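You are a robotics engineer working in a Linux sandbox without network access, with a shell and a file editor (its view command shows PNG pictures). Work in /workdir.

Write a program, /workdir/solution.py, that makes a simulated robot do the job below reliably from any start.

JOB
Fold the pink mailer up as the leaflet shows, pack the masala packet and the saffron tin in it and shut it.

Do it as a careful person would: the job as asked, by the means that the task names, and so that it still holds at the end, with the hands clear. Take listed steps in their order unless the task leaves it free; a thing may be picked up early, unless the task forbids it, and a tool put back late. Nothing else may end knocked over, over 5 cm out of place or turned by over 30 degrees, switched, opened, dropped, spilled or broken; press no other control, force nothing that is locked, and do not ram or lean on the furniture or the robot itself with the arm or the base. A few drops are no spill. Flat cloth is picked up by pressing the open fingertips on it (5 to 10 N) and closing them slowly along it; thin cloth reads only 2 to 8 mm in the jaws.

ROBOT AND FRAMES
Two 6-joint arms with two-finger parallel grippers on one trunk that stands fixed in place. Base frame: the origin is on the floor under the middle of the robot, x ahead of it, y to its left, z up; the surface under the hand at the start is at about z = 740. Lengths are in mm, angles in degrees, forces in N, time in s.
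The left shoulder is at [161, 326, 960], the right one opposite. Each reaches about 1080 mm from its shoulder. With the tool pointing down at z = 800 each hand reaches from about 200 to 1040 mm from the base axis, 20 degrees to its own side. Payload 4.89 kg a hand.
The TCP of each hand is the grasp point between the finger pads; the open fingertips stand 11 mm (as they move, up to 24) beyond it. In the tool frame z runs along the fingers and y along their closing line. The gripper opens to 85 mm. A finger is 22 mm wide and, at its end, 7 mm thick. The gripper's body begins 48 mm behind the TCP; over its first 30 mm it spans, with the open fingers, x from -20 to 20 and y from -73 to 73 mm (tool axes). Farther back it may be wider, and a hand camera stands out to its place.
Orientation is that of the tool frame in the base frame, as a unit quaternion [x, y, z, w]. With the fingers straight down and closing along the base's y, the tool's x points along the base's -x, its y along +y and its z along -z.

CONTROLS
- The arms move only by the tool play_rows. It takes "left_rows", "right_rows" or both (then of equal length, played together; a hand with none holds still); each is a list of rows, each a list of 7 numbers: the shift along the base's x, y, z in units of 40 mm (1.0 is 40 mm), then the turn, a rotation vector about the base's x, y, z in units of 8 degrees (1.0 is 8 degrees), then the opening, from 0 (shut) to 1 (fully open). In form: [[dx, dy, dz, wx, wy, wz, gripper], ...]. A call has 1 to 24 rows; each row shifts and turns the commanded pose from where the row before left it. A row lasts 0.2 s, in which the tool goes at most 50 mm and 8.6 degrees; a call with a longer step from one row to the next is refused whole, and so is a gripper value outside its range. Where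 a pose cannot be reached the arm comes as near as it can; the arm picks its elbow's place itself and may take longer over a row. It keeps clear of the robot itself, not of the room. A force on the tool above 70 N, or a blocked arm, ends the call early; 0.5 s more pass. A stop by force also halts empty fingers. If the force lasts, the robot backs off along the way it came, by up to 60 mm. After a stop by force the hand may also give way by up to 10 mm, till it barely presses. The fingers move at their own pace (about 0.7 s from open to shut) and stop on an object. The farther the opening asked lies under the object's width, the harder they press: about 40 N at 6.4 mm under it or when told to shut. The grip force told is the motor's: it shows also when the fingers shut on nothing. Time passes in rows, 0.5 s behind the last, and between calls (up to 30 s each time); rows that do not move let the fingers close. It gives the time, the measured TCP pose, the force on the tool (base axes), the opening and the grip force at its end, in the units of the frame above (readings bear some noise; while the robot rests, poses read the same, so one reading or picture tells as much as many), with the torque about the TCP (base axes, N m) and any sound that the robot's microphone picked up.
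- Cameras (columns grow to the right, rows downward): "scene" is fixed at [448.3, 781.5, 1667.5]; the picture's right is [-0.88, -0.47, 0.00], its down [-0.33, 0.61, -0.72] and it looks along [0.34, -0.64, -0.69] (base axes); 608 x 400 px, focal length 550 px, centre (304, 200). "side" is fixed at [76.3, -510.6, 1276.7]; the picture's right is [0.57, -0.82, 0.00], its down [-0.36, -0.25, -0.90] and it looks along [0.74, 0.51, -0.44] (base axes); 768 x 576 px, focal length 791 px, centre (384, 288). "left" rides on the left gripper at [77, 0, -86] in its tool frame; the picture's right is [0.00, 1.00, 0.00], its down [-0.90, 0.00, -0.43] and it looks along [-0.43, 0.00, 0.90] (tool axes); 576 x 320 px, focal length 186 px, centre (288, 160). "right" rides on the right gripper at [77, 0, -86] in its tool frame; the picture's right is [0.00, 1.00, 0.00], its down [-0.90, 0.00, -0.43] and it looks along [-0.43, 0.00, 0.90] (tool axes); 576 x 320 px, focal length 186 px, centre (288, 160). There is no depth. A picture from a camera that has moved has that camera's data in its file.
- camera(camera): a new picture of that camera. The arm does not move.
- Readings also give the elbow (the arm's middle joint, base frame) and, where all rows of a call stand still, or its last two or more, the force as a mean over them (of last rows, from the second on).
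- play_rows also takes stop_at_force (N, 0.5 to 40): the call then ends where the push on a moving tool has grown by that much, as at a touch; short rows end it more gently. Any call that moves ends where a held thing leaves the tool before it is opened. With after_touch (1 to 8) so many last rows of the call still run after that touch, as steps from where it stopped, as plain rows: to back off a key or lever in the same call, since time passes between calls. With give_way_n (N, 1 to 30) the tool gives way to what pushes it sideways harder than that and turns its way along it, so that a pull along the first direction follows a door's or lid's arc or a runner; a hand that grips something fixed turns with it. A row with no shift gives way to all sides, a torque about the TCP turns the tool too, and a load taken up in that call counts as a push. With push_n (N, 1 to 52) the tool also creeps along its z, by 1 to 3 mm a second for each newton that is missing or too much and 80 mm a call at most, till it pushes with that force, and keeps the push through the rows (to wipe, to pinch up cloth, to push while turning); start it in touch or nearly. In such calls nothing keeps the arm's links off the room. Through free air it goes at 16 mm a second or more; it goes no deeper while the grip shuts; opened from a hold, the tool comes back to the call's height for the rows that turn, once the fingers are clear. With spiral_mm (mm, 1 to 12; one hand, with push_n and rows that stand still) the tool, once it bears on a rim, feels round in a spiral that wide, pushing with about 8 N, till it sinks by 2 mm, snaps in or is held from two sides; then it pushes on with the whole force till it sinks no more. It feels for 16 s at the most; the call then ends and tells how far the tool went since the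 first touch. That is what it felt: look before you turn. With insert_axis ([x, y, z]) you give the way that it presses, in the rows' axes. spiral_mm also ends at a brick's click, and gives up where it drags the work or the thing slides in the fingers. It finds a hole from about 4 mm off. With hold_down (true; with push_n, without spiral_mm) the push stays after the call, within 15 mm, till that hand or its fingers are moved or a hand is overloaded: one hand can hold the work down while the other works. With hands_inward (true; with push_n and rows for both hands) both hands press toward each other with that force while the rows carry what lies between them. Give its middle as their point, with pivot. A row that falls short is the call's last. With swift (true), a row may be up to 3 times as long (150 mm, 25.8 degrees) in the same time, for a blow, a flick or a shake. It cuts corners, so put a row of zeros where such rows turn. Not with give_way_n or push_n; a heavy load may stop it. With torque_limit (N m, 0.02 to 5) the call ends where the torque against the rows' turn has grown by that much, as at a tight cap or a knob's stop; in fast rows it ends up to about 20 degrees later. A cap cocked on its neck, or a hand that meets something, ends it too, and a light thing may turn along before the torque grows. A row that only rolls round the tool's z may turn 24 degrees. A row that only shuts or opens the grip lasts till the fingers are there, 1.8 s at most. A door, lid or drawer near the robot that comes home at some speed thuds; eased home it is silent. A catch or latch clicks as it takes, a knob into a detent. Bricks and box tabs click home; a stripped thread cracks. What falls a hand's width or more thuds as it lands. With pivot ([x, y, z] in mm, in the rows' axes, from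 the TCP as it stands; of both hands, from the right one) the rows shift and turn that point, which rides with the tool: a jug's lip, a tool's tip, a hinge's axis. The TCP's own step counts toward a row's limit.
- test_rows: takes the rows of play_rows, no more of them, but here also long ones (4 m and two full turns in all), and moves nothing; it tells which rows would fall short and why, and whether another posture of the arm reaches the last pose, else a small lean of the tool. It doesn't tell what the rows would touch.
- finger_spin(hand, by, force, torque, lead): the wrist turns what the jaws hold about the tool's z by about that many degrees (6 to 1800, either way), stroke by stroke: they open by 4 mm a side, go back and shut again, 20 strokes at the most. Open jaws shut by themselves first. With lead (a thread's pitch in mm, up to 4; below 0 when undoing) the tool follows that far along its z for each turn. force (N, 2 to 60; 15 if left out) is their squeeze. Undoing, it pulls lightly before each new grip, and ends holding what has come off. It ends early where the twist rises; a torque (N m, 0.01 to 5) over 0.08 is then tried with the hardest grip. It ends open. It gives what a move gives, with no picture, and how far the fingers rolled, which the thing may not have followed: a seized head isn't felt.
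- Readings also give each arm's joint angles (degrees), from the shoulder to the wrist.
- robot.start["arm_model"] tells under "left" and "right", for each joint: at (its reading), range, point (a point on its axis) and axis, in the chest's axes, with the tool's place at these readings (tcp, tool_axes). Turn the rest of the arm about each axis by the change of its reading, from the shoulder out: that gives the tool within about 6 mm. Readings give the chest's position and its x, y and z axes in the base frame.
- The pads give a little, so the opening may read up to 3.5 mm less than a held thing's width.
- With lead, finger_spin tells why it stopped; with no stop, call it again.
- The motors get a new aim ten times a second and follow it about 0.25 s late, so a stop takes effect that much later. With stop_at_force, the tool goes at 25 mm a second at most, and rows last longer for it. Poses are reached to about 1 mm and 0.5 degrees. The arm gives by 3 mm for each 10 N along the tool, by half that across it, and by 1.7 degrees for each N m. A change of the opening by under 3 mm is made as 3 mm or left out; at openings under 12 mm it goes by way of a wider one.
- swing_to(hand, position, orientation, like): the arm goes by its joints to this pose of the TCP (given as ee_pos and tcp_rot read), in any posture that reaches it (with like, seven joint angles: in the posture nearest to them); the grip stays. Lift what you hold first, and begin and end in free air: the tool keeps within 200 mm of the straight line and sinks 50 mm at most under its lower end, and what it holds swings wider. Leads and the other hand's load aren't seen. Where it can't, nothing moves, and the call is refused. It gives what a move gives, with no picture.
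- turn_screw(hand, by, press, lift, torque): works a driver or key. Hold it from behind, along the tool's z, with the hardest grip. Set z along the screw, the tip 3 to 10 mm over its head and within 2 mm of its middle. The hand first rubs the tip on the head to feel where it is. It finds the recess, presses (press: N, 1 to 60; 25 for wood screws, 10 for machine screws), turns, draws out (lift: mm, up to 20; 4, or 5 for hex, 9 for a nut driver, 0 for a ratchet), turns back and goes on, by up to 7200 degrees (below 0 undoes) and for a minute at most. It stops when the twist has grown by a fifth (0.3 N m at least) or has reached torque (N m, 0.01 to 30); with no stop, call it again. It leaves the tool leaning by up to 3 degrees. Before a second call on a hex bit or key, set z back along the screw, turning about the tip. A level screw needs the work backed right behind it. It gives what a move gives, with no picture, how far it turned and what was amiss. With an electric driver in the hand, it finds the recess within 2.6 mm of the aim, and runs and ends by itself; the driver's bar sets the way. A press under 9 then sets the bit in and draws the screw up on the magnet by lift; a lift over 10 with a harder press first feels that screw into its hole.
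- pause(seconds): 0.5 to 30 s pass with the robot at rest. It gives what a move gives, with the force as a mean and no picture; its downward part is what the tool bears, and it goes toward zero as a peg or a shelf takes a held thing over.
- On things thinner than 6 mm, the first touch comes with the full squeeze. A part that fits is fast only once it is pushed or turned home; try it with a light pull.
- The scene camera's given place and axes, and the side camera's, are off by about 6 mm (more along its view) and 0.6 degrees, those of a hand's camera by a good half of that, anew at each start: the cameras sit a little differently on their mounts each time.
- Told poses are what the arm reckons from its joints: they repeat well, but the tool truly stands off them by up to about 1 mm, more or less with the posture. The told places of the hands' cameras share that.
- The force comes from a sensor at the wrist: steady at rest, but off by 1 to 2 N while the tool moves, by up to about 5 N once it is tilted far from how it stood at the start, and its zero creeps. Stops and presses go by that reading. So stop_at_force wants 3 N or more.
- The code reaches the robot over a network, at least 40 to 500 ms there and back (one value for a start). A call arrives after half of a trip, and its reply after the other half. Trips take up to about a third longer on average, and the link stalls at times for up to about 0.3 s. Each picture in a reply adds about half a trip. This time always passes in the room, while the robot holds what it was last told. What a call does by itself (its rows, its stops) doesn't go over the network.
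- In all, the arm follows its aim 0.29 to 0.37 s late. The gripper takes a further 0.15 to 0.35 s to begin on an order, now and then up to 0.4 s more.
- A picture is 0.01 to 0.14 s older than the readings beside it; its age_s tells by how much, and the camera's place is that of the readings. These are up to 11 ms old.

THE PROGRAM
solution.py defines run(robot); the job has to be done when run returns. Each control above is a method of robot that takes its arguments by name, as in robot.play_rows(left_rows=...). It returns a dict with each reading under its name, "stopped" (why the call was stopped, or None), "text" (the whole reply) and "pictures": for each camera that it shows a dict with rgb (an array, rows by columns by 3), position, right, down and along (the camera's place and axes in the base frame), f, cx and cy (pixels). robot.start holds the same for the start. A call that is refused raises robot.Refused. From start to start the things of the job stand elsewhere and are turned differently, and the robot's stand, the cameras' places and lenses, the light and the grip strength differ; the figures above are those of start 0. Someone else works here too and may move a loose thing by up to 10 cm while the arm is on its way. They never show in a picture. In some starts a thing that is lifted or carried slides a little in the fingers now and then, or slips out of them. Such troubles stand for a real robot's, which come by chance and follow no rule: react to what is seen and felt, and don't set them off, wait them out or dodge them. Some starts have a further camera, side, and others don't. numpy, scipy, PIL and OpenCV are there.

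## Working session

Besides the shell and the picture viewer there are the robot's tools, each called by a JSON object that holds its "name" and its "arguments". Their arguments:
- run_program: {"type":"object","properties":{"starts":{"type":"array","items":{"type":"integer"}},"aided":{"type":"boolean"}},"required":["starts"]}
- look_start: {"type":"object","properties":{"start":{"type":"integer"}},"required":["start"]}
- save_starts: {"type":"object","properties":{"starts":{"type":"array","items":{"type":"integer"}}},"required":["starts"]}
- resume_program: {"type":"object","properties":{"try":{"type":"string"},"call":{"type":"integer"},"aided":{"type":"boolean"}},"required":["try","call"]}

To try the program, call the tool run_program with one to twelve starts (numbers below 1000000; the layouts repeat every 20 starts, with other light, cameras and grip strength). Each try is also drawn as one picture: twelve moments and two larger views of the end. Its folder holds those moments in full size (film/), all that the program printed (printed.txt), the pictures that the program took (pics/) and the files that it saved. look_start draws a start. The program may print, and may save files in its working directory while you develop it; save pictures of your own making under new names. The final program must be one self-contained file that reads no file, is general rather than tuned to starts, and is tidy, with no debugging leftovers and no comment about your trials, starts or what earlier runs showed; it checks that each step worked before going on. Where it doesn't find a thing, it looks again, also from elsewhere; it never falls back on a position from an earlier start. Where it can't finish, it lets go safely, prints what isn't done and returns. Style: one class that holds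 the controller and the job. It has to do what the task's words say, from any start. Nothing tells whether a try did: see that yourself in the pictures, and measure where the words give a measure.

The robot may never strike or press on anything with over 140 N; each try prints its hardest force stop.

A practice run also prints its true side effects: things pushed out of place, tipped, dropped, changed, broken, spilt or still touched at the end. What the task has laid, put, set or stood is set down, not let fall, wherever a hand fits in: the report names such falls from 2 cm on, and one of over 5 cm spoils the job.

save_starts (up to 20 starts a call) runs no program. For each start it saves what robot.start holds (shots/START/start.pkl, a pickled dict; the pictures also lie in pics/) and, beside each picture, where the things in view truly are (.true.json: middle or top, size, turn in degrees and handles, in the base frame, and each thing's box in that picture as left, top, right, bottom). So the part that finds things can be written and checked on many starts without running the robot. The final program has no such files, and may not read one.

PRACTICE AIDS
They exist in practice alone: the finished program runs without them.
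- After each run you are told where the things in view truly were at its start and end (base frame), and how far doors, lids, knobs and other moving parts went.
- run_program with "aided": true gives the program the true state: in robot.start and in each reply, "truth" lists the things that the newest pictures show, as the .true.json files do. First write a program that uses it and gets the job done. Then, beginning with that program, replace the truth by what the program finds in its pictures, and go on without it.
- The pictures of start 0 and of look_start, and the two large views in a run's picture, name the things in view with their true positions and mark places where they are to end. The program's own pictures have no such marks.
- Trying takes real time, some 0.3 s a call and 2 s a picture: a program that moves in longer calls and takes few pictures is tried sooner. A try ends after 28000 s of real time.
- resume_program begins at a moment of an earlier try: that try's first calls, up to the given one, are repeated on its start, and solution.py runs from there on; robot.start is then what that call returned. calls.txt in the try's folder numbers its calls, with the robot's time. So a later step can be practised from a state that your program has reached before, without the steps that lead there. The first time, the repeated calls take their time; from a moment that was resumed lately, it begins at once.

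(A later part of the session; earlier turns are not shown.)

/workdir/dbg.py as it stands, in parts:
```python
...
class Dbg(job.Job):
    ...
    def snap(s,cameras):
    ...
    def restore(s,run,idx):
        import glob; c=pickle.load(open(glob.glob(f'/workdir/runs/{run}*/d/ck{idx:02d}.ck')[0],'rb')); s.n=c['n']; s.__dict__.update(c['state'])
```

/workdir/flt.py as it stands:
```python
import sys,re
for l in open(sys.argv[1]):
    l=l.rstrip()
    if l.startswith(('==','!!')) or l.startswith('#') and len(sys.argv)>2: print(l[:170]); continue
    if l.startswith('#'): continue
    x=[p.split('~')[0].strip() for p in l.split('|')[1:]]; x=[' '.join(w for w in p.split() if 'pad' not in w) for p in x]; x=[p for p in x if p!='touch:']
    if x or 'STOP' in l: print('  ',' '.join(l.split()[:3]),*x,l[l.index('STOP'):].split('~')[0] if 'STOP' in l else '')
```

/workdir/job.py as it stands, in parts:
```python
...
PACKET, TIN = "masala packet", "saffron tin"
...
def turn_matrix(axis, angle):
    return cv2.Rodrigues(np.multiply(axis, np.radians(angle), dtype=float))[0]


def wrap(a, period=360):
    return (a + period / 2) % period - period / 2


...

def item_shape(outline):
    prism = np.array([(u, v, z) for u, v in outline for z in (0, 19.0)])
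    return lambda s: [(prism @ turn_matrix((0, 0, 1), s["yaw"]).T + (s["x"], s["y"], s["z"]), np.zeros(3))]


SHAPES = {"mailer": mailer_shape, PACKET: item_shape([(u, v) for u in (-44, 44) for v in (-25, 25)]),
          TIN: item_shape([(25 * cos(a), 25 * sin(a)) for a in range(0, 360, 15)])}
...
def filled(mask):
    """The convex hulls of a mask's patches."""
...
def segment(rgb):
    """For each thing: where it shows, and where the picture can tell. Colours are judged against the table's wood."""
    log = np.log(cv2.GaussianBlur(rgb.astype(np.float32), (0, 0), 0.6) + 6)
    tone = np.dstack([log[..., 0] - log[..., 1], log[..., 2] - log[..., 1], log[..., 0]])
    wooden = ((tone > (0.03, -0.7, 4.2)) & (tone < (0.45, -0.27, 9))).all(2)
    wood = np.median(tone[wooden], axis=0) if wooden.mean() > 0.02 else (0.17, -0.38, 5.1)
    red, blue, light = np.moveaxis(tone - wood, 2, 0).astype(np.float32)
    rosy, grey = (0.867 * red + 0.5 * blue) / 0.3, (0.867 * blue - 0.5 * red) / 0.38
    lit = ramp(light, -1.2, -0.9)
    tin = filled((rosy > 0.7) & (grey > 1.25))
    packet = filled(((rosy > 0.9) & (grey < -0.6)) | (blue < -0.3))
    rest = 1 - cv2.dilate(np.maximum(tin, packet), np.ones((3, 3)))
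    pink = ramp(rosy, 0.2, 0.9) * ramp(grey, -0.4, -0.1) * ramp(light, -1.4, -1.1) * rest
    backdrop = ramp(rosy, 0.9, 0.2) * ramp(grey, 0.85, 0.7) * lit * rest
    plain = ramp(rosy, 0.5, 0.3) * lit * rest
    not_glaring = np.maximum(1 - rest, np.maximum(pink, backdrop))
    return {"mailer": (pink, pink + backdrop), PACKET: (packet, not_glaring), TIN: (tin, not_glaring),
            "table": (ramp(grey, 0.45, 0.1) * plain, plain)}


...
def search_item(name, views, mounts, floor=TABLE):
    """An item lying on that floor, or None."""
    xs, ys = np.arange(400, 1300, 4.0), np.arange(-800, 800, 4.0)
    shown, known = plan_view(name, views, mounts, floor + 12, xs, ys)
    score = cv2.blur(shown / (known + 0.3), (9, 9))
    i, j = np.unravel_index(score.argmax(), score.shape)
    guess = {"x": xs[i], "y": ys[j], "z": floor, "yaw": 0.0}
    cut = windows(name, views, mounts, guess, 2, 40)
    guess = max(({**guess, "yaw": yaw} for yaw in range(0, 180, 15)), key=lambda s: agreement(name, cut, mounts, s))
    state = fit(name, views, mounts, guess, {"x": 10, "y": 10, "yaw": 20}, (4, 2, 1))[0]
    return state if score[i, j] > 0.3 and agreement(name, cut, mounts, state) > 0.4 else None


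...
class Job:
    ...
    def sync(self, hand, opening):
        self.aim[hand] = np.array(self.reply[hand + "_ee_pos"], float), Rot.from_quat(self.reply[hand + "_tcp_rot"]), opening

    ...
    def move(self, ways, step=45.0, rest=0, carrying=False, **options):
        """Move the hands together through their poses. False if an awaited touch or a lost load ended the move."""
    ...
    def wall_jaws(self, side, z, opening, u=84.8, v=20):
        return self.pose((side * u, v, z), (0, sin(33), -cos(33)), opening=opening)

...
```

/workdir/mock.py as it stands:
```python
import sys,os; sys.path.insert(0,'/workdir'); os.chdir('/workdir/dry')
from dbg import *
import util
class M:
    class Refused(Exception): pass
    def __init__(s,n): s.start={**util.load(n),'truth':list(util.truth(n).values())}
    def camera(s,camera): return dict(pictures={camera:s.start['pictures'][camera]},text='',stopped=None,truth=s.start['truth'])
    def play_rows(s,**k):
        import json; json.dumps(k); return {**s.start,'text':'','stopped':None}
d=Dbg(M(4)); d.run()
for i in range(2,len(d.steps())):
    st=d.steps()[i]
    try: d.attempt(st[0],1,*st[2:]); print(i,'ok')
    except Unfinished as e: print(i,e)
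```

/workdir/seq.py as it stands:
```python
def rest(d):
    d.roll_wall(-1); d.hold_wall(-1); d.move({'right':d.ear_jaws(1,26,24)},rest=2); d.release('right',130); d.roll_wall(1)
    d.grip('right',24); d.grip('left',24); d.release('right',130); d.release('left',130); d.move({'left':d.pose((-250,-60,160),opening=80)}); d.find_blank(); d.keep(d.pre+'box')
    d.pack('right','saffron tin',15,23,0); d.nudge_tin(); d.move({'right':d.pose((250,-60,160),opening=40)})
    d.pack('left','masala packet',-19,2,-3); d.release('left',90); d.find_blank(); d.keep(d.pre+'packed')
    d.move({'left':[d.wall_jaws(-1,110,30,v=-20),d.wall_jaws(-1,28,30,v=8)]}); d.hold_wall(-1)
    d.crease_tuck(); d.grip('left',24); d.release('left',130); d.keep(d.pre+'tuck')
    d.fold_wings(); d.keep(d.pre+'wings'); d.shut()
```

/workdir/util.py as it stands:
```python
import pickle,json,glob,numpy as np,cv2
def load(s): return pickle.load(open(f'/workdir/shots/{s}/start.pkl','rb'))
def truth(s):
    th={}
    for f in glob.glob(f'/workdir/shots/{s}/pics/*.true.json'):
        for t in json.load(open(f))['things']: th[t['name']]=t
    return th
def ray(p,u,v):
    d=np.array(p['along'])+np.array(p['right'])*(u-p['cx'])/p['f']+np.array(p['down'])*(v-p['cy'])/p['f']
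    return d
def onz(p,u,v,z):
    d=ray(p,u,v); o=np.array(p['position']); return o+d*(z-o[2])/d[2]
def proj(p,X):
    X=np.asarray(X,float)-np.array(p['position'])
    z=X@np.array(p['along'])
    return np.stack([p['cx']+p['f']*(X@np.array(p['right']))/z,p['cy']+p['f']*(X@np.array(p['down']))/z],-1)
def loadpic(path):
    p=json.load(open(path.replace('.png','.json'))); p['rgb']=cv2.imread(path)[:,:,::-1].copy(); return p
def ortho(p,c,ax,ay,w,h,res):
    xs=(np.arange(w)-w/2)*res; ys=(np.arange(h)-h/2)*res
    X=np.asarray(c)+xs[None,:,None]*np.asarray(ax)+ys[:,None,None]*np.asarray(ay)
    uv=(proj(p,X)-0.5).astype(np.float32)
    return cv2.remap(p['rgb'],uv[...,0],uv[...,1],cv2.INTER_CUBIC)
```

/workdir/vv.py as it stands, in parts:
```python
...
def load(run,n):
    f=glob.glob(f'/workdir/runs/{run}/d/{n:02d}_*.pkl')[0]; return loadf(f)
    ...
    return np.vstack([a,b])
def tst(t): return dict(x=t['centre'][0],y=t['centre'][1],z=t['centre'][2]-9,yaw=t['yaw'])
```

View /workdir/v/s.png

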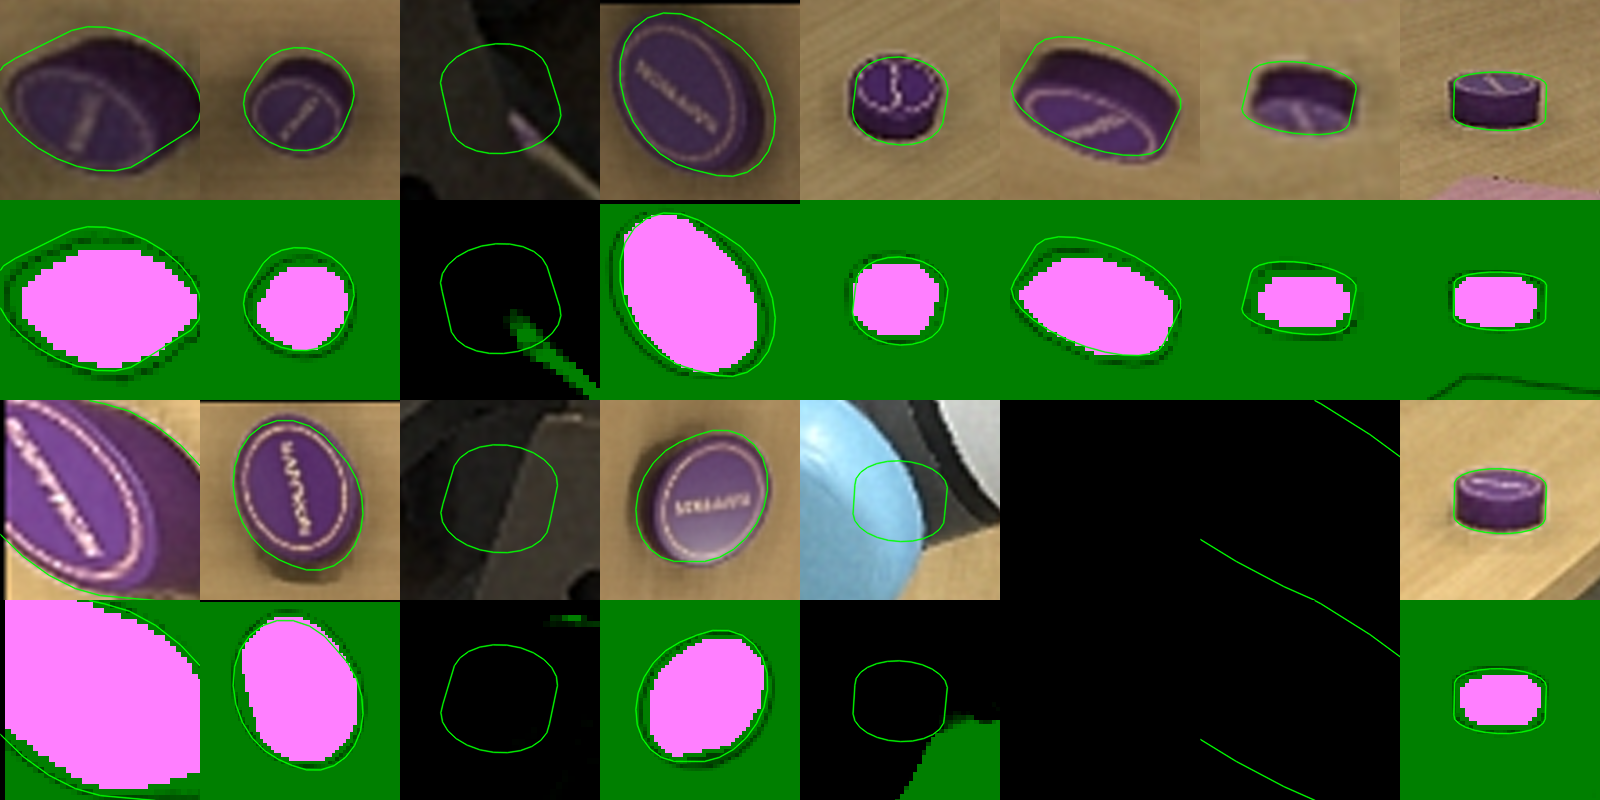

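```bash
cd /workdir && python3 - <<'E'
s=open('job.py').read()
def rep(a,b,n=1):
    global s
    assert s.count(a)>=1,a
    s=s.replace(a,b)
rep('''def item_shape(outline):
    prism = np.array([(u, v, z) for u, v in outline for z in (0, 19.0)])
    return lambda s: [(prism @ turn_matrix((0, 0, 1), s["yaw"]).T + (s["x"], s["y"], s["z"]), np.zeros(3))]
''','''def item_shape(outline):
    """An upright prism. Its halo makes up for colours that spread or shrink in a picture."""
    prism = np.array([(u, v, z) for u, v in outline for z in (-9.5, 9.5)])
    outward = prism / np.abs(prism).max(0) * (1, 1, 0.5)
    return lambda s: [((prism + s["halo"] * outward) @ turn_matrix((0, 0, 1), s["yaw"]).T + (s["x"], s["y"], s["z"] + 9.5), np.zeros(3))]
''')
rep('''"z": floor, "yaw": 0.0}''','''"z": floor, "yaw": 0.0, "halo": 0.0}''')
rep('''{"x": 10, "y": 10, "yaw": 20}, (4, 2, 1))''','''{"x": 10, "y": 10, "yaw": 20, "halo": 1.5}, (4, 2, 1))''')
rep('''    not_glaring = np.maximum(1 - rest, np.maximum(pink, backdrop))
    return {"mailer": (pink, pink + backdrop), PACKET: (packet, not_glaring), TIN: (tin, not_glaring),
''','''    known = np.maximum(1 - rest, np.maximum(pink, backdrop))
    return {"mailer": (pink, pink + backdrop), PACKET: (packet, known), TIN: (cv2.blur(tin, (3, 3)) ** 0.3, known),
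''')
open('job.py','w').write(s)
E
sed -i "s/yaw=t\['yaw'\])$/yaw=t['yaw'],halo=0)/" vv.py
python3 - <<'E'
from vv import *
for r in ('023_start25','023_start24'):
    d=load(r,1); V=d['views']
    for n in (PACKET,TIN):
        t=d['th'][n]
        for i,v in enumerate([[v] for v in V]+[V]):
            e=search_item(n,v,d['mounts']); print(n[:3],i,v[0]['camera'],e and np.array([e['x']-t['centre'][0],e['y']-t['centre'][1],wrap(e['yaw']-t['yaw'],180)*(n==PACKET),e['halo']]),end='; ')
        print()
d=load('023_start24',2);n=PACKET;t=d['th'][n];e=search_item(n,d['views'],d['mounts']); print(np.array([e['x']-t['centre'][0],e['y']-t['centre'][1],wrap(e['yaw']-t['yaw'],180)*(n==PACKET),e['halo']]))
E
```

```text
mas 0 left [ 1.9  0.3 -1.2 -0.2]; mas 1 right [ 0.   0.8 -0.3 -0.7]; mas 2 left None; mas 3 right None; mas 4 scene [-0.3 -1.4 -0.6 -0.5]; mas 5 right None; mas 6 left None; mas 7 side [ 0.6  0.1 -1.2 -0.4]; mas 8 left [ 0.4 -0.4 -0.6 -0.8]; 
saf 0 left [-1.8 -0.6 -0.  -1.1]; saf 1 right [-2.6  0.9 -0.  -0.8]; saf 2 left None; saf 3 right [-1.9 -0.3 -0.  -1.9]; saf 4 scene None; saf 5 right None; saf 6 left None; saf 7 side [ 0.2 -1.7 -0.  -1.9]; saf 8 left [-2.   0.2 -0.  -1.4]; 
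mas 0 left [ 1.  -1.   0.6 -0.1]; mas 1 right [-0.1 -2.1  1.7 -0.9]; mas 2 left [ 0.4 -0.3  0.7  1.3]; mas 3 right None; mas 4 scene [ 1.  -2.2 -0.1  0.1]; mas 5 right [ -3.8 -11.3  -0.8  -1.7]; mas 6 left [ 0.2 -0.8  0.4 -0.1]; mas 7 side [ -0.9  -4.2 -40.    0.4]; mas 8 left [ 0.7 -1.6  0.7 -0.2]; 
saf 0 left [ 3.5  1.9  0.  -2.2]; saf 1 right [ 4.9  1.3  0.  -2.6]; saf 2 left None; saf 3 right [ 3.5 -0.8  0.  -1.4]; saf 4 scene [ 2.6  1.2  0.  -1.3]; saf 5 right [ 6.5  0.3  0.  -1.2]; saf 6 left [ 3.3 -0.5  0.  -1.5]; saf 7 side [ 1.9  1.4  0.  -1.6]; saf 8 left [ 3.5  0.5  0.  -2.1]; 
[ 1.4  0.8  0.5 -0.1]
```

```bash
cd /workdir && python3 - <<'E'
s=open('job.py').read()
def rep(a,b,n=1):
    global s
    assert s.count(a)>=1,a
    s=s.replace(a,b)
rep('''    tin = filled((rosy > 0.7) & (grey > 1.25))
''','''    tin = cv2.dilate(filled((rosy > 0.7) & (grey > 1.25)), np.ones((3, 3)))
''')
rep('''TIN: (cv2.blur(tin, (3, 3)) ** 0.3, known)''','''TIN: (tin, known)''')
open('job.py','w').write(s)
E
python3 - <<'E'
from vv import *
for r in ('023_start25','023_start24'):
    d=load(r,1); V=d['views']
    for n in (TIN,):
        t=d['th'][n]
        for i,v in enumerate([[v] for v in V]+[V]):
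            e=search_item(n,v,d['mounts']); print(n[:3],i,v[0]['camera'],e and np.array([e['x']-t['centre'][0],e['y']-t['centre'][1],e['halo']]),end='; ')
        print()
E
python3 mock.py 2>&1 | tail -3
```

```text
saf 0 left [-1.9 -0.7 -0.4]; saf 1 right [-2.6  1.  -0.2]; saf 2 left None; saf 3 right [-1.8 -0.2 -1.3]; saf 4 scene None; saf 5 right None; saf 6 left None; saf 7 side [ 0.1 -1.3 -1.1]; saf 8 left [-1.9  0.2 -0.7]; 
saf 0 left [ 3.4  2.  -1.3]; saf 1 right [ 4.8  1.3 -1.7]; saf 2 left None; saf 3 right [ 3.6 -0.6 -0.8]; saf 4 scene [ 2.7  1.  -0.3]; saf 5 right [ 6.4  0.3 -0.4]; saf 6 left [ 4.2 -1.7 -0.7]; saf 7 side [ 0.9  2.8 -0.8]; saf 8 left [ 3.7  0.5 -1.1]; 
tuck the lid in: the left hand does not hold its wing
15 it did not work
16 it did not work
```

{"name": "run_program", "arguments": {"starts": [24,25], "aided": true}}

```text
start 24: the program ran to its end; ended at 367 s after 185 calls; force stops 0; side effects: none; picture: runs/024_start24/film.png
truly, at the start (base frame, mm): pink mailer middle [734.0, -31.0, 741.0], turned -73.0 degrees; masala packet middle [805.0, 284.0, 749.0], turned 86.0 degrees; pink mailer inside top [738.0, -30.0, 743.0], turned -73.0 degrees; saffron tin middle [905.0, -335.0, 749.0], turned -39.0 degrees; pink mailer left inner wall middle [679.0, 153.0, 741.0], turned to 0.0 degrees (shut 90.0, open 0.0); pink mailer left wall top middle [689.0, 119.0, 741.0], turned to 0.0 degrees (shut 90.0, open 0.0); pink mailer left outer wall middle [699.0, 85.0, 741.0], turned to -0.0 degrees (shut 90.0, open 0.0); pink mailer left back ear middle [784.0, 97.0, 741.0], turned to 0.0 degrees (shut 90.0, open 0.0); pink mailer left front ear middle [621.0, 48.0, 741.0], turned to -0.0 degrees (shut 90.0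, open 0.0); pink mailer right front ear middle [684.0, -160.0, 741.0], turned to -0.0 degrees (shut 90.0, open 0.0); pink mailer right inner wall middle [789.0, -215.0, 741.0], turned to 0.0 degrees (shut 90.0, open 0.0); pink mailer right wall top middle [779.0, -181.0, 741.0], turned to 0.0 degrees (shut 90.0, open 0.0); pink mailer left lid wing middle [869.0, 115.0, 741.0], turned to 0.0 degrees (shut 90.0, open 0.0); pink mailer right outer wall middle [769.0, -147.0, 741.0], turned to -0.0 degrees (shut 90.0, open 0.0); pink mailer front wall middle [651.0, -56.0, 741.0], turned to 0.0 degrees (shut 90.0, open 0.0); pink mailer back wall middle [817.0, -6.0, 741.0], turned to -0.0 degrees (shut 90.0, open 0.0)
truly, at the end (base frame, mm): pink mailer middle [694.0, 0.0, 741.0], turned -89.0 degrees; masala packet middle [802.0, 324.0, 749.0], turned 30.0 degrees; pink mailer inside top [698.0, 0.0, 743.0], turned -89.0 degrees; saffron tin middle [905.0, -335.0, 749.0], turned -39.0 degrees; pink mailer right inner wall middle [697.0, -171.0, 803.0], turned to 1.1 degrees (shut 90.0, open 0.0); pink mailer left wall top middle [692.0, 86.0, 808.0], turned to 69.4 degrees (shut 90.0, open 0.0); pink mailer right wall top middle [696.0, -143.0, 782.0], turned to 1.1 degrees (shut 90.0, open 0.0); pink mailer right front ear middle [663.0, -89.0, 774.0], turned to 79.5 degrees (shut 90.0, open 0.0); pink mailer left front ear middle [660.0, 85.0, 774.0], turned to 89.5 degrees (shut 90.0, open 0.0); pink mailer left lid wing middle [764.0, 103.0, 858.0], turned to 0.0 degrees (shut 90.0, open 0.0); pink mailer right lid wing middle [767.0, -99.0, 858.0], turned to 0.1 degrees (shut 90.0, open 0.0); pink mailer left outer wall middle [692.0, 89.0, 774.0], turned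 to 89.8 degrees (shut 90.0, open 0.0); pink mailer left inner wall middle [692.0, 82.0, 777.0], turned to 109.1 degrees (shut 90.0, open 0.0); pink mailer right outer wall middle [696.0, -114.0, 761.0], turned to 35.8 degrees (shut 90.0, open 0.0); pink mailer front wall middle [638.0, -1.0, 774.0], turned to 85.7 degrees (shut 90.0, open 0.0); pink mailer right back ear middle [731.0, -87.0, 776.0], turned to 81.7 degrees (shut 90.0, open 0.0)
truly, parts that move: pink mailer left inner wall turns from 90 (shut) to 0 (open) degrees: 0 at the start, 0 to 110.3 on the way, 109.1 at the end; pink mailer left wall top turns from 90 (shut) to 0 (open) degrees: 0 at the start, -0.5 to 87.1 on the way, 69.4 at the end; pink mailer left outer wall turns from 90 (shut) to 0 (open) degrees: -0 at the start, -0 to 95.3 on the way, 89.8 at the end; pink mailer left back ear turns from 90 (shut) to 0 (open) degrees: 0 at the start, -0.3 to 152.3 on the way, 89.5 at the end; pink mailer left front ear turns from 90 (shut) to 0 (open) degrees: -0 at the start, -1.4 to 156.4 on the way, 89.5 at the end; pink mailer right front ear turns from 90 (shut) to 0 (open) degrees: -0 at the start, -1.4 to 153.6 on the way, 79.5 at the end; pink mailer right inner wall turns from 90 (shut) to 0 (open) degrees: 0 at the start, 0 to 6.5 on the way, 1.1 at the end; pink mailer right wall top turns from 90 (shut) to 0 (open) degrees: 0 at the start, -0.4 to 7.6 on the way, 1.1 at the end
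roll the side walls in: the left wall is not locked
Stopped at 'roll the side walls in': it did not work. Not done: roll the side walls in, pack the tin, pack the packet, fold the tuck, tuck the lid in, press the lid shut.

start 25: the program ran to its end; ended at 168 s after 121 calls; force stops 0; side effects: none; picture: runs/024_start25/film.png
truly, at the start (base frame, mm): pink mailer middle [806.0, 127.0, 741.0], turned 176.0 degrees; masala packet middle [646.0, 343.0, 749.0], turned 122.0 degrees; pink mailer inside top [806.0, 123.0, 743.0], turned 176.0 degrees; saffron tin middle [632.0, -144.0, 749.0], turned 7.0 degrees; pink mailer right front ear middle [704.0, 220.0, 741.0], turned to -0.0 degrees (shut 90.0, open 0.0); pink mailer right inner wall middle [614.0, 141.0, 741.0], turned to 0.0 degrees (shut 90.0, open 0.0); pink mailer right wall top middle [650.0, 139.0, 741.0], turned to 0.0 degrees (shut 90.0, open 0.0); pink mailer tuck flap middle [787.0, -125.0, 741.0], turned to -0.0 degrees (shut 90.0, open 0.0); pink mailer right lid wing middle [692.0, -37.0, 741.0], turned to 0.0 degrees (shut 90.0, open 0.0); pink mailer right outer wall middle [685.0, 136.0, 741.0], turned to -0.0 degrees (shut 90.0, open 0.0); pink mailer lid middle [793.0, -44.0, 741.0], turned to -0.0 degrees (shut 90.0, open 0.0); pink mailer right back ear middle [691.0, 50.0, 741.0], turned to 0.0 degrees (shut 90.0, open 0.0); pink mailer front wall middle [813.0, 213.0, 741.0], turned to 0.0 degrees (shut 90.0, open 0.0); pink mailer back wall middle [800.0, 40.0, 741.0], turned to -0.0 degrees (shut 90.0, open 0.0); pink mailer left lid wing middle [894.0, -52.0, 741.0], turned to 0.0 degrees (shut 90.0, open 0.0)
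truly, at the end (base frame, mm): pink mailer middle [586.0, -2.0, 742.0], turned -90.0 degrees; masala packet middle [661.0, 383.0, 749.0], turned 150.0 degrees; pink mailer inside top [590.0, -2.0, 743.0], turned -90.0 degrees; saffron tin middle [663.0, -325.0, 749.0], turned 7.0 degrees; pink mailer left front ear middle [500.0, 107.0, 742.0], turned to 0.5 degrees (shut 90.0, open 0.0); pink mailer left wall top middle [585.0, 155.0, 742.0], turned to 0.8 degrees (shut 90.0, open 0.0); pink mailer left inner wall middle [585.0, 191.0, 742.0], turned to 0.1 degrees (shut 90.0, open 0.0); pink mailer left outer wall middle [585.0, 119.0, 742.0], turned to 0.0 degrees (shut 90.0, open 0.0); pink mailer front wall middle [500.0, -2.0, 741.0], turned to -0.0 degrees (shut 90.0, open 0.0); pink mailer left back ear middle [671.0, 108.0, 742.0], turned to 0.4 degrees (shut 90.0, open 0.0); pink mailer right front ear middle [502.0, -111.0, 742.0], turned to 0.2 degrees (shut 90.0, open 0.0); pink mailer right wall top middle [588.0, -158.0, 742.0], turned to -0.0 degrees (shut 90.0, open 0.0); pink mailer right inner wall middle [588.0, -194.0, 742.0], turned to 0.0 degrees (shut 90.0, open 0.0); pink mailer right outer wall middle [587.0, -123.0, 742.0], turned to 0.0 degrees (shut 90.0, open 0.0); pink mailer back wall middle [673.0, -1.0, 741.0], turned to 0.0 degrees (shut 90.0, open 0.0); pink mailer left lid wing middle [757.0, 101.0, 742.0], turned to 0.5 degrees (shut 90.0, open 0.0)
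truly, parts that move: pink mailer right front ear turns from 90 (shut) to 0 (open) degrees: -0 at the start, -0 to 0.2 on the way, 0.2 at the end; pink mailer right inner wall turns from 90 (shut) to 0 (open) degrees: 0 at the start, 0 to 0 on the way, 0 at the end; pink mailer right wall top turns from 90 (shut) to 0 (open) degrees: 0 at the start, -0.1 to 0 on the way, -0 at the end; pink mailer tuck flap turns from 90 (shut) to 0 (open) degrees: -0 at the start, -0.1 to 0.3 on the way, 0.3 at the end; pink mailer right lid wing turns from 90 (shut) to 0 (open) degrees: 0 at the start, 0 to 0.5 on the way, 0 at the end; pink mailer right outer wall turns from 90 (shut) to 0 (open) degrees: -0 at the start, -0 to -0 on the way, 0 at the end; pink mailer lid turns from 90 (shut) to 0 (open) degrees: -0 at the start, -0.1 to 0.1 on the way, 0 at the end; pink mailer right back ear turns from 90 (shut) to 0 (open) degrees: 0 at the start, 0 to 0.3 on the way, 0.3 at the end
Stopped at 'crease the back wall': it did not work. Not done: crease the back wall, fold the back wall, fold the front wall, fold the right ears, fold the left ears, raise the left wall, raise the right wall, roll the side walls in, pack the tin, pack the packet, fold the tuck, tuck the lid in, press the lid shut.
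```

```bash
cd /workdir; python3 flt.py runs/024_start24/log.txt 1; grep -A22 '^== 11' runs/024_start24/log.txt | cut -c1-210; echo; python3 flt.py runs/024_start25/log.txt 1; grep -A9 '^== 4' runs/024_start25/log.txt | cut -c1-200
```

```text
== 0 find the blank call 0 t=0 real 0
#11 survey1 in 111.0 y -32.1 yaw -72.9 err(1.5,-1.1,0.1)
# edge 624.5 {'scene': [2.7, 3.2, -9.8, -0.4, 0.3, -0.5], 'right': [1.1, 1.2, 6.3, -0.3, 0.8, -0.5], 'left': [-2.6, 5.0, -5.7, -0.1, 0.5, -0.2], 'side': [6.4, -2.4, 8.3, 
== 1 clear the packet out of the way call 11 t=12 real 10
#14 pick2 mas true[-281.6  159.4    9. ] 69 tilt 0 err(1.3,1.3,0.7)
   20 t=35 set_down STOP stopped in row 5 (left hand): the force on the tool changed by as much as was asked; the commanded pose now lies on the row's line, as far along as the tool got
#29 (0.3s) look3 in 110.6 y -32.0 yaw -72.9 err(1.1,-1.0,0.1)
!! check failed
== 2 clear the tin out of the way call 29 t=46 real 27
== 3 lay the blank at the table's edge call 29 t=46 real 27
#38 (0.4s) look4 in 33.2 y -9.0 yaw -85.9 err(0.7,-1.0,0.1)
#47 (0.4s) look5 in 23.1 y -1.9 yaw -88.7 err(0.6,-1.9,0.3)
#56 (0.3s) look6 in 20.9 y -0.6 yaw -89.3 err(0.4,-1.6,0.7)
== 4 crease the back wall call 56 t=89 real 58
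#68 (1.2s) look7 in 21.5 y -1.2 yaw -89.1 err(-1.0,-1.2,-0.1) BA=17/17
== 5 fold the back wall call 68 t=110 real 74
#81 (1.7s) look8 in 21.0 y -1.3 yaw -89.0 err(0.5,-1.3,-0.0) BA=63
== 6 fold the front wall call 81 t=144 real 97
#93 (1.5s) look9 in 24.8 y -2.8 yaw -87.3 err(2.3,-0.8,0.7) FR=69/69 BA=61
== 7 fold the right ears call 93 t=168 real 115
#107 (2.1s) look10 in 25.1 y -3.0 yaw -87.3 err(1.6,-1.0,0.7) FR=61/62 BA=55 Rfrea=79/79 Rbaea=78/82
== 8 fold the left ears call 107 t=202 real 140
#121 (2.0s) look11 in 25.4 y -3.0 yaw -87.2 err(0.9,-1.0,0.8) FR=60 BA=55 Lfrea=84/84 Lbaea=78/79 Rfrea=79/79 Rbaea=78/82
== 9 raise the left wall call 121 t=239 real 167
#130 (1.2s) look12 in 20.8 y -1.2 yaw -89.1 err(1.3,-1.2,-0.1) FR=60 BA=55 Lfrea=83/84 Lbaea=77/79 Rfrea=79/79 Rbaea=79/82
#142 (1.7s) look13 in 22.0 y -1.3 yaw -89.3 err(1.5,-1.3,0.7) FR=60 BA=55 Lfrea=83/84 Lbaea=77/79 Lwa=47/47 Rfrea=79/79 Rbaea=79/82
== 10 raise the right wall call 142 t=278 real 193
#154 (1.2s) look14 in 22.8 y -1.8 yaw -88.9 err(1.3,-1.8,0.1) FR=60 BA=55 Lfrea=83/84 Lbaea=76/79 Lwa=47/47 Rfrea=79/79 Rbaea=79/82 Rwa=48/47
== 11 roll the side walls in call 154 t=303 real 209
#169 (1.5s) look15 in 69.8 y -2.1 yaw -88.5 err(1.3,-1.1,0.5) FR=110/86 BA=82/82 Lfrea=83/82 Lbaea=77/76 Lwa=36 Rfrea=79/90 Rbaea=83/90 Rwa=36/35
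!!  Stuck the left wall is not locked
#185 (2.6s) look16 in 71.6 y -1.4 yaw -88.7 err(2.1,-1.4,0.3) FR=91/86 BA=81 Lfrea=84/90 Lbaea=76 Lwa=61/90 Lri=3/69 Lli=-0/109 Rfrea=79/80 Rbaea=79/82 Rwa=35/36
== 11 roll the side walls in call 154 t=303 real 209
  155 t=310 square_walls L(-91,-2,153) F(0,0,-1) w85.2 R(85,9,130) F(0,1,-1) w31.9 ~ Lfrea=84 Lbaea=79 Lwa=47 Rfrea=79 Rbaea=82 Rwa=47
  156 t=311 square_walls L(-91,-2,78) F(0,0,-0) w85.2 R(85,9,105) F(-0,1,-0) w31.9 ~ Lfrea=84 Lbaea=79 Lwa=47 Rfrea=79 Rbaea=82 Rwa=47
  157 t=312 square_walls L(-92,-1,63) F(-0,0,7) w87.6 ~ Lfrea=84 Lbaea=79 Lwa=47 Rfrea=79 Rbaea=82 Rwa=47
  158 t=314 square_walls L(-92,-1,57) F(-0,0,5) w66.5 ~ Lfrea=84 Lbaea=78 Lwa=47 Rfrea=79 Rbaea=82 Rwa=47
  159 t=317 square_walls L(-91,-1,51) F(-1,0,10) w40.1 ~ Lfrea=84 Lbaea=79 Lwa=36 Rfrea=84 Rbaea=82 Rwa=44
  160 t=319 square_walls L(-92,-1,47) F(-0,-0,7) w25.9 ~ Lfrea=84 Lbaea=79 Lwa=34 Rfrea=86 Rbaea=82 Rwa=43
  161 t=321 square_walls L(-92,-1,50) F(-1,-0,7) w36.5 ~ Lfrea=84 Lbaea=79 Lwa=35 Rfrea=81 Rbaea=82 Rwa=43
  162 t=323 square_walls L(-92,-1,50) F(-1,-0,7) w36.5 R(85,9,21) F(0,1,0) w31.9 ~ FR=85 Lfrea=84 Lbaea=79 Lwa=35 Rfrea=79 Rbaea=82 Rwa=33
  163 t=325 square_walls L(-91,-1,50) F(-0,0,7) w36.5 R(85,9,21) F(-2,1,0) w3.1 ~ FR=85 Lfrea=84 Lbaea=79 Lwa=35 Rfrea=88 Rbaea=88 Rwa=35
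  164 t=327 square_walls L(-92,-1,158) F(-0,0,-0) w34.1 ~ FR=85 BA=82 Rfrea=89 Rbaea=89 Rwa=35
  165 t=329 square_walls R(85,56,21) F(-0,-3,10) w2.9 ~ FR=85 BA=82 Lfrea=82 Rfrea=90 Rbaea=90 Rwa=35
  166 t=332 look L(-164,-71,213) F(1,-0,0) w0.0 R(85,57,20) F(0,-3,10) w2.9 ~ FR=85 BA=82 Lfrea=82 Lbaea=76 Rfrea=90 Rbaea=90 Rwa=35
#169 (1.5s) look15 in 69.8 y -2.1 yaw -88.5 err(1.3,-1.1,0.5) FR=110/86 BA=82/82 Lfrea=83/82 Lbaea=77/76 Lwa=36 Rfrea=79/90 Rbaea=83/90 Rwa=36/35
  170 t=338 roll_wall L(-215,-3,43) F(-1,-1,2) w50.4 R(84,10,20) F(-1,-2,9) w2.9 ~ FR=86 BA=83 Lwa=36 Rfrea=90 Rbaea=90 Rwa=35
  171 t=340 roll_wall L(-120,-3,104) F(0,-1,0) w50.4 R(84,10,20) F(-0,-0,9) w2.9 ~ FR=86 BA=83 Lfrea=89 Lwa=86 Lri=3 Lli=3 Rfrea=90 Rbaea=90 Rwa=35
  172 t=344 roll_wall L(-77,12,40) F(1,-0,2) w50.4 R(84,10,20) F(-0,-0,9) w2.9 ~ BA=83 Lfrea=90 Lbaea=90 Lwa=90 Lri=87 Lli=50 Rfrea=89 Rbaea=90 Rwa=35
  173 t=346 roll_wall L(-80,18,33) F(2,-1,0) w34.8 R(84,10,20) F(-0,-1,7) w2.9 ~ BA=83 Lfrea=89 Lbaea=89 Lwa=90 Lri=87 Lli=66 Rfrea=89 Rbaea=89 Rwa=36
  174 t=348 roll_wall L(-84,19,34) F(5,-1,1) w18.7 R(82,10,19) F(-3,1,7) w3.1 ~ BA=83 Lfrea=89 Lbaea=89 Lwa=89 Lri=84 Lli=83 Rfrea=88 Rbaea=88 Rwa=36
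  175 t=350 roll_wall L(-87,19,33) F(-1,-2,5) w9.6 R(83,10,19) F(-2,2,6) w3.1 ~ FR=86 Lfrea=90 Lbaea=90 Lwa=90 Lri=70 Lli=110 Rfrea=88 Rbaea=89 Rwa=36
  176 t=353 roll_wall L(-87,18,33) F(1,-0,-0) w13.9 R(84,10,19) F(-1,1,8) w3.1 ~ FR=86 Lfrea=90 Lbaea=90 Lwa=90 Lri=69 Lli=109 Rfrea=89 Rbaea=89 Rwa=36
  177 t=355 roll_wall L(-86,18,14) F(-1,-3,23) w13.9 R(84,10,19) F(-1,2,7) w3.1 ~ FR=86 BA=84 Lfrea=90 Lbaea=90 Lwa=90 Lri=70 Lli=109 Rfrea=89 Rbaea=89 Rwa=36
  178 t=356 roll_wall L(-87,6,30) F(0,-0,-0) w13.9 R(83,10,19) F(-1,0,7) w3.1 ~ FR=86 Lfrea=90 Lbaea=90 Lwa=90 Lri=70 Lli=109 Rfrea=89 Rbaea=89 Rwa=36

== 0 find the blank call 0 t=0 real 0
#11 survey1 in 236.1 y 127.4 yaw 175.5 err(-1.4,0.4,-0.5)
# edge 568.5 {'scene': [-3.1, 4.1, 1.0, 0.6, 0.1, -0.3], 'right': [-0.4, 2.3, 3.5, 0.0, -0.3, 0.0], 'left': [1.7, -0.7, -3.7, -0.1, -0.3, -0.1], 'side': [-2.6, 1.5, -0.1,
== 1 clear the packet out of the way call 11 t=10 real 9
#14 pick2 mas true[ 112.7 -228.5    9. ] 28 tilt 0 err(-3.3,-1.2,-0.5)
#16 pick3 mas true[ 101.1 -233.4    9. ] 28 tilt 0 err(0.9,0.2,-0.7)
   22 t=27 set_down STOP stopped in row 5 (left hand): the force on the tool changed by as much as was asked; the commanded pose now lies on the row's line, as far along as the tool got
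#31 (0.4s) look4 in 235.6 y 127.1 yaw 175.6 err(-1.9,0.1,-0.4)
!! check failed
== 2 clear the tin out of the way call 31 t=36 real 22
#34 pick5 saf true[151.  283.4   9. ] -79 tilt 0 err(-2.9,1.6,-0.0)
   40 t=50 set_down STOP stopped in row 5 (right hand): the force on the tool changed by as much as was asked; the commanded pose now lies on the row's line, as far along as the tool got
#49 (0.3s) look6 in 235.6 y 127.2 yaw 175.6 err(-1.9,0.2,-0.4)
!! check failed
== 3 lay the blank at the table's edge call 49 t=59 real 35
#58 (0.4s) look7 in 138.2 y 64.2 yaw 175.5 err(-2.3,0.2,-0.5)
#67 (0.3s) look8 in 98.5 y 59.5 yaw -124.9 err(-2.0,0.5,0.1)
#76 (0.3s) look9 in 68.1 y -2.0 yaw -87.3 err(-2.4,1.0,-0.3)
#85 (0.3s) look10 in 15.4 y -0.6 yaw -89.9 err(-2.1,0.4,0.1)
== 4 crease the back wall call 85 t=110 real 77
   89 t=117 raise_back right hand out of reach, approached as far as the arm can: row 1 (row 1: the arm would meet the robot's body; short by 28.0 mm and 0.0 degrees) 
#97 (1.2s) look11 in 15.7 y -0.4 yaw -90.0 err(-1.8,1.6,0.0)
!! check failed
#109 (1.3s) look12 in 15.8 y -0.3 yaw -90.0 err(-1.7,1.7,0.0)
!! check failed
   113 t=158 raise_back right hand out of reach, approached as far as the arm can: row 3 (row 3: the arm would meet the robot's body; short by 4.0 mm and 0.0 degrees) 
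#121 (1.4s) look13 in 15.9 y -0.2 yaw -90.0 err(-1.6,1.8,0.0)
!! check failed
== 4 crease the back wall call 85 t=110 real 77
  86 t=113 raise_back L(-24,85,84) F(-0,0,0) w0.0 R(32,-145,54) F(-4,-1,0) w0.0
  87 t=114 raise_back L(-24,85,30) F(0,1,1) w0.0
  88 t=116 raise_back L(-24,85,2) F(-5,-5,20) w0.0 R(32,-145,54) F(-4,-1,1) w0.0
  89 t=117 raise_back L(-24,85,2) F(-5,-5,19) w0.0 R(32,-145,37) F(-4,-2,1) w0.0 | right hand out of reach, approached as far as the arm can: row 1 (row 1: the arm would meet the robot's body; short b
  90 t=120 raise_back L(-24,85,2) F(-5,-5,20) w0.0 R(32,-92,186) F(-4,-2,0) w0.0
  91 t=124 raise_back L(-24,85,2) F(-4,-4,20) w0.0 R(32,-179,177) F(-3,-2,-1) w0.0
  92 t=126 raise_back L(-23,85,103) F(-0,1,-0) w0.0
  93 t=129 look L(-161,-64,210) F(-0,1,1) w0.0 R(159,-102,283) F(-2,-1,-0) w0.0
#97 (1.2s) look11 in 15.7 y -0.4 yaw -90.0 err(-1.8,1.6,0.0)
```

```bash
cd /workdir && ls runs; grep -n -i -B6 -A3 click runs/019*/printed.txt | cut -c1-230 | head -50; grep -n -A28 "def roll" seq.py | head -70
```

```text
002_start0
003_start4
004_start4
005_start4
006_start4
007_start4
008_start4
009_start4
010_start4
011_start4
012_start4
013_start4
014_start4
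015_start4
016_start4
017_start4
018_start4
019_start4
020_start4
021_start4
022_start24
022_start25
023_start24
023_start25
024_start24
024_start25
1- #105 [side up] d(1.0,-0.1,2.0) 0.0deg tilt 0 ROW=38 LIW=3 LWT=3 LOW=86 FW=87  L(-120,-0,102.2) F(-1.4,-2.2,1.0) w50.4 R(85,9,21.1) F(0.4,-1.4,8.8) w2.9 
2- #107 [inner 90] d(0.0,0.0,1.0) 0.0deg tilt 0 LWT=78 LIW=10 ROW=38 FW=87  L(-70,2,69.4) F(-0.9,-0.6,1.4) w50.4 R(85,9,21.0) F(-0.2,-0.6,6.3) w2.9 
3- #109 [inner 130] d(0.1,1.0,1.0) 0.0deg tilt 0 LWT=93 LIW=44 ROW=38 BW=84  L(-76,14,38.3) F(1.6,-3.2,1.6) w50.4 R(85,9,21.0) F(0.3,-1.3,7.7) w3.1 
4- #113 [pinched] d(-0.9,2.1,1.0) -1.0deg tilt 0 LIW=109 LWT=71 ROW=38 BW=84  L(-86,21,30.6) F(-1.1,-3.8,7.0) w9.6 R(84,9,20.6) F(-0.5,-0.5,6.8) w2.9 
5:115 t=201.2 L(-84,21,12.3) F(-0.5,-5.6,21.8) w14.0 R(84,9,20.6) F(-0.6,0.6,6.2) w2.9 | heard: click, click
6- #116 [seated] d(-0.9,2.1,1.0) -1.0deg tilt 0 LIW=92 LWT=89 ROW=38 BW=85 FW=87  L(-84,21,12.3) F(-0.5,-5.6,21.8) w14.0 R(84,9,20.6) F(-0.6,0.6,6.2) w2.9 
7- #124 [side up] d(0.1,1.0,2.0) 0.0deg tilt 0 LIW=92 LWT=89 RIW=3 RWT=3 ROW=87 FW=87  L(-85,10,28.0) F(0.2,-2.6,6.5) w9.6 R(118,-1,101.5) F(0.7,-1.2,0.5) w49.9 
8- #126 [inner 90] d(0.1,1.0,2.0) 0.0deg tilt 0 LIW=92 LWT=89 RWT=80 RIW=10  L(-85,10,28.0) F(0.8,-1.9,6.0) w9.6 R(70,1,69.2) F(1.0,-1.2,1.7) w49.9 
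9- #128 [inner 130] d(0.1,2.0,1.0) 0.0deg tilt 0 RWT=99 LIW=92 LWT=89 RIW=38 BW=87  L(-85,10,28.0) F(-0.3,-2.2,9.0) w9.6 R(75,13,37.7) F(-0.8,-0.6,2.2) w49.9 
10- #132 [pinched] d(1.1,1.9,1.0) 0.0deg tilt 0 LIW=92 RIW=108 RWT=72 LWT=89  L(-84,10,27.8) F(1.6,0.2,6.6) w9.6 R(86,20,31.6) F(3.3,-3.1,7.7) w9.6 
11:134 t=227.6 L(-85,9,27.7) F(0.9,-0.2,7.0) w9.6 R(84,20,12.2) F(-0.7,-3.0,23.4) w14.3 | heard: click, click
12- #135 [seated] d(1.1,0.9,1.0) 0.0deg tilt 0 LIW=92 LWT=89 BW=89  L(-85,9,27.7) F(0.9,-0.2,7.0) w9.6 R(84,20,12.2) F(-0.7,-3.0,23.4) w14.3 
13- #142 [blank] d(1.0,-0.1,1.0) 0.0deg tilt 0 RIW=88 BW=89 LWT=88  L(-250,-60,160.4) F(-0.4,-0.8,-0.6) w80.3 R(84,8,158.5) F(-0.1,-0.5,0.1) w24.4 
14-   blank [700.   1. 740.] -86.0
```

View /workdir/runs/024_start24/film.png

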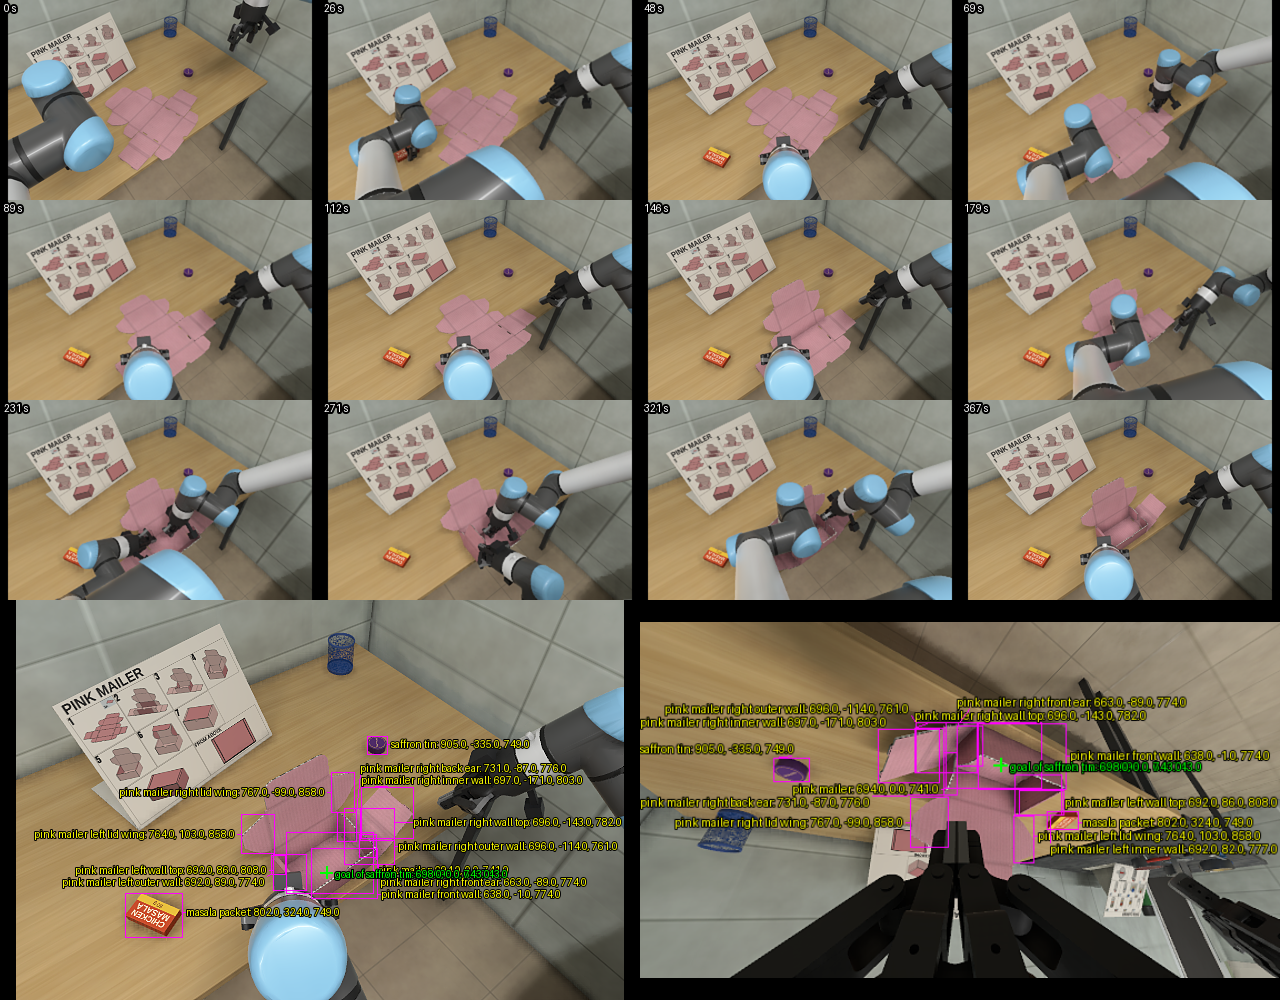

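```bash
cd /workdir && head -5 runs/024_start24/calls.txt; grep -n "^ *17[4-8]" runs/024_start24/calls.txt | cut -c1-150; cat > solution.py <<'E'
import sys; sys.path.insert(0,'/workdir')
from dbg import *
def run(robot):
    d=Dbg(robot); d.restore('024_start24',11); d.n=176
    d.mailer=pickle.load(open('/workdir/runs/024_start24/d/15_look.pkl','rb'))['mailer']
    d.aim['left']=d.wall_jaws(-1,28,14)
    d.aim['right']=(d.aim['right'][0],d.aim['right'][1],0.0)
    d.sync('right',0.0); d.sync('left',14.0)
    for u in (86.5,84.8,83,81.5):
        d.move({'left':d.wall_jaws(-1,24,14,u=u)},rest=1)
        for z in (16,12,8,3):
            d.move({'left':d.wall_jaws(-1,z,14,u=u)},step=6,rest=2)
        d.snap(['left','side'])
        if d.clicks: break
E
```

```text
1 2.5 s play_rows
2 2.9 s camera
3 3.6 s camera
4 7.6 s play_rows
5 8.0 s camera
174:174 348.1 s play_rows
175:175 350.0 s play_rows
176:176 352.7 s play_rows
177:177 354.9 s play_rows
178:178 356.0 s play_rows
```

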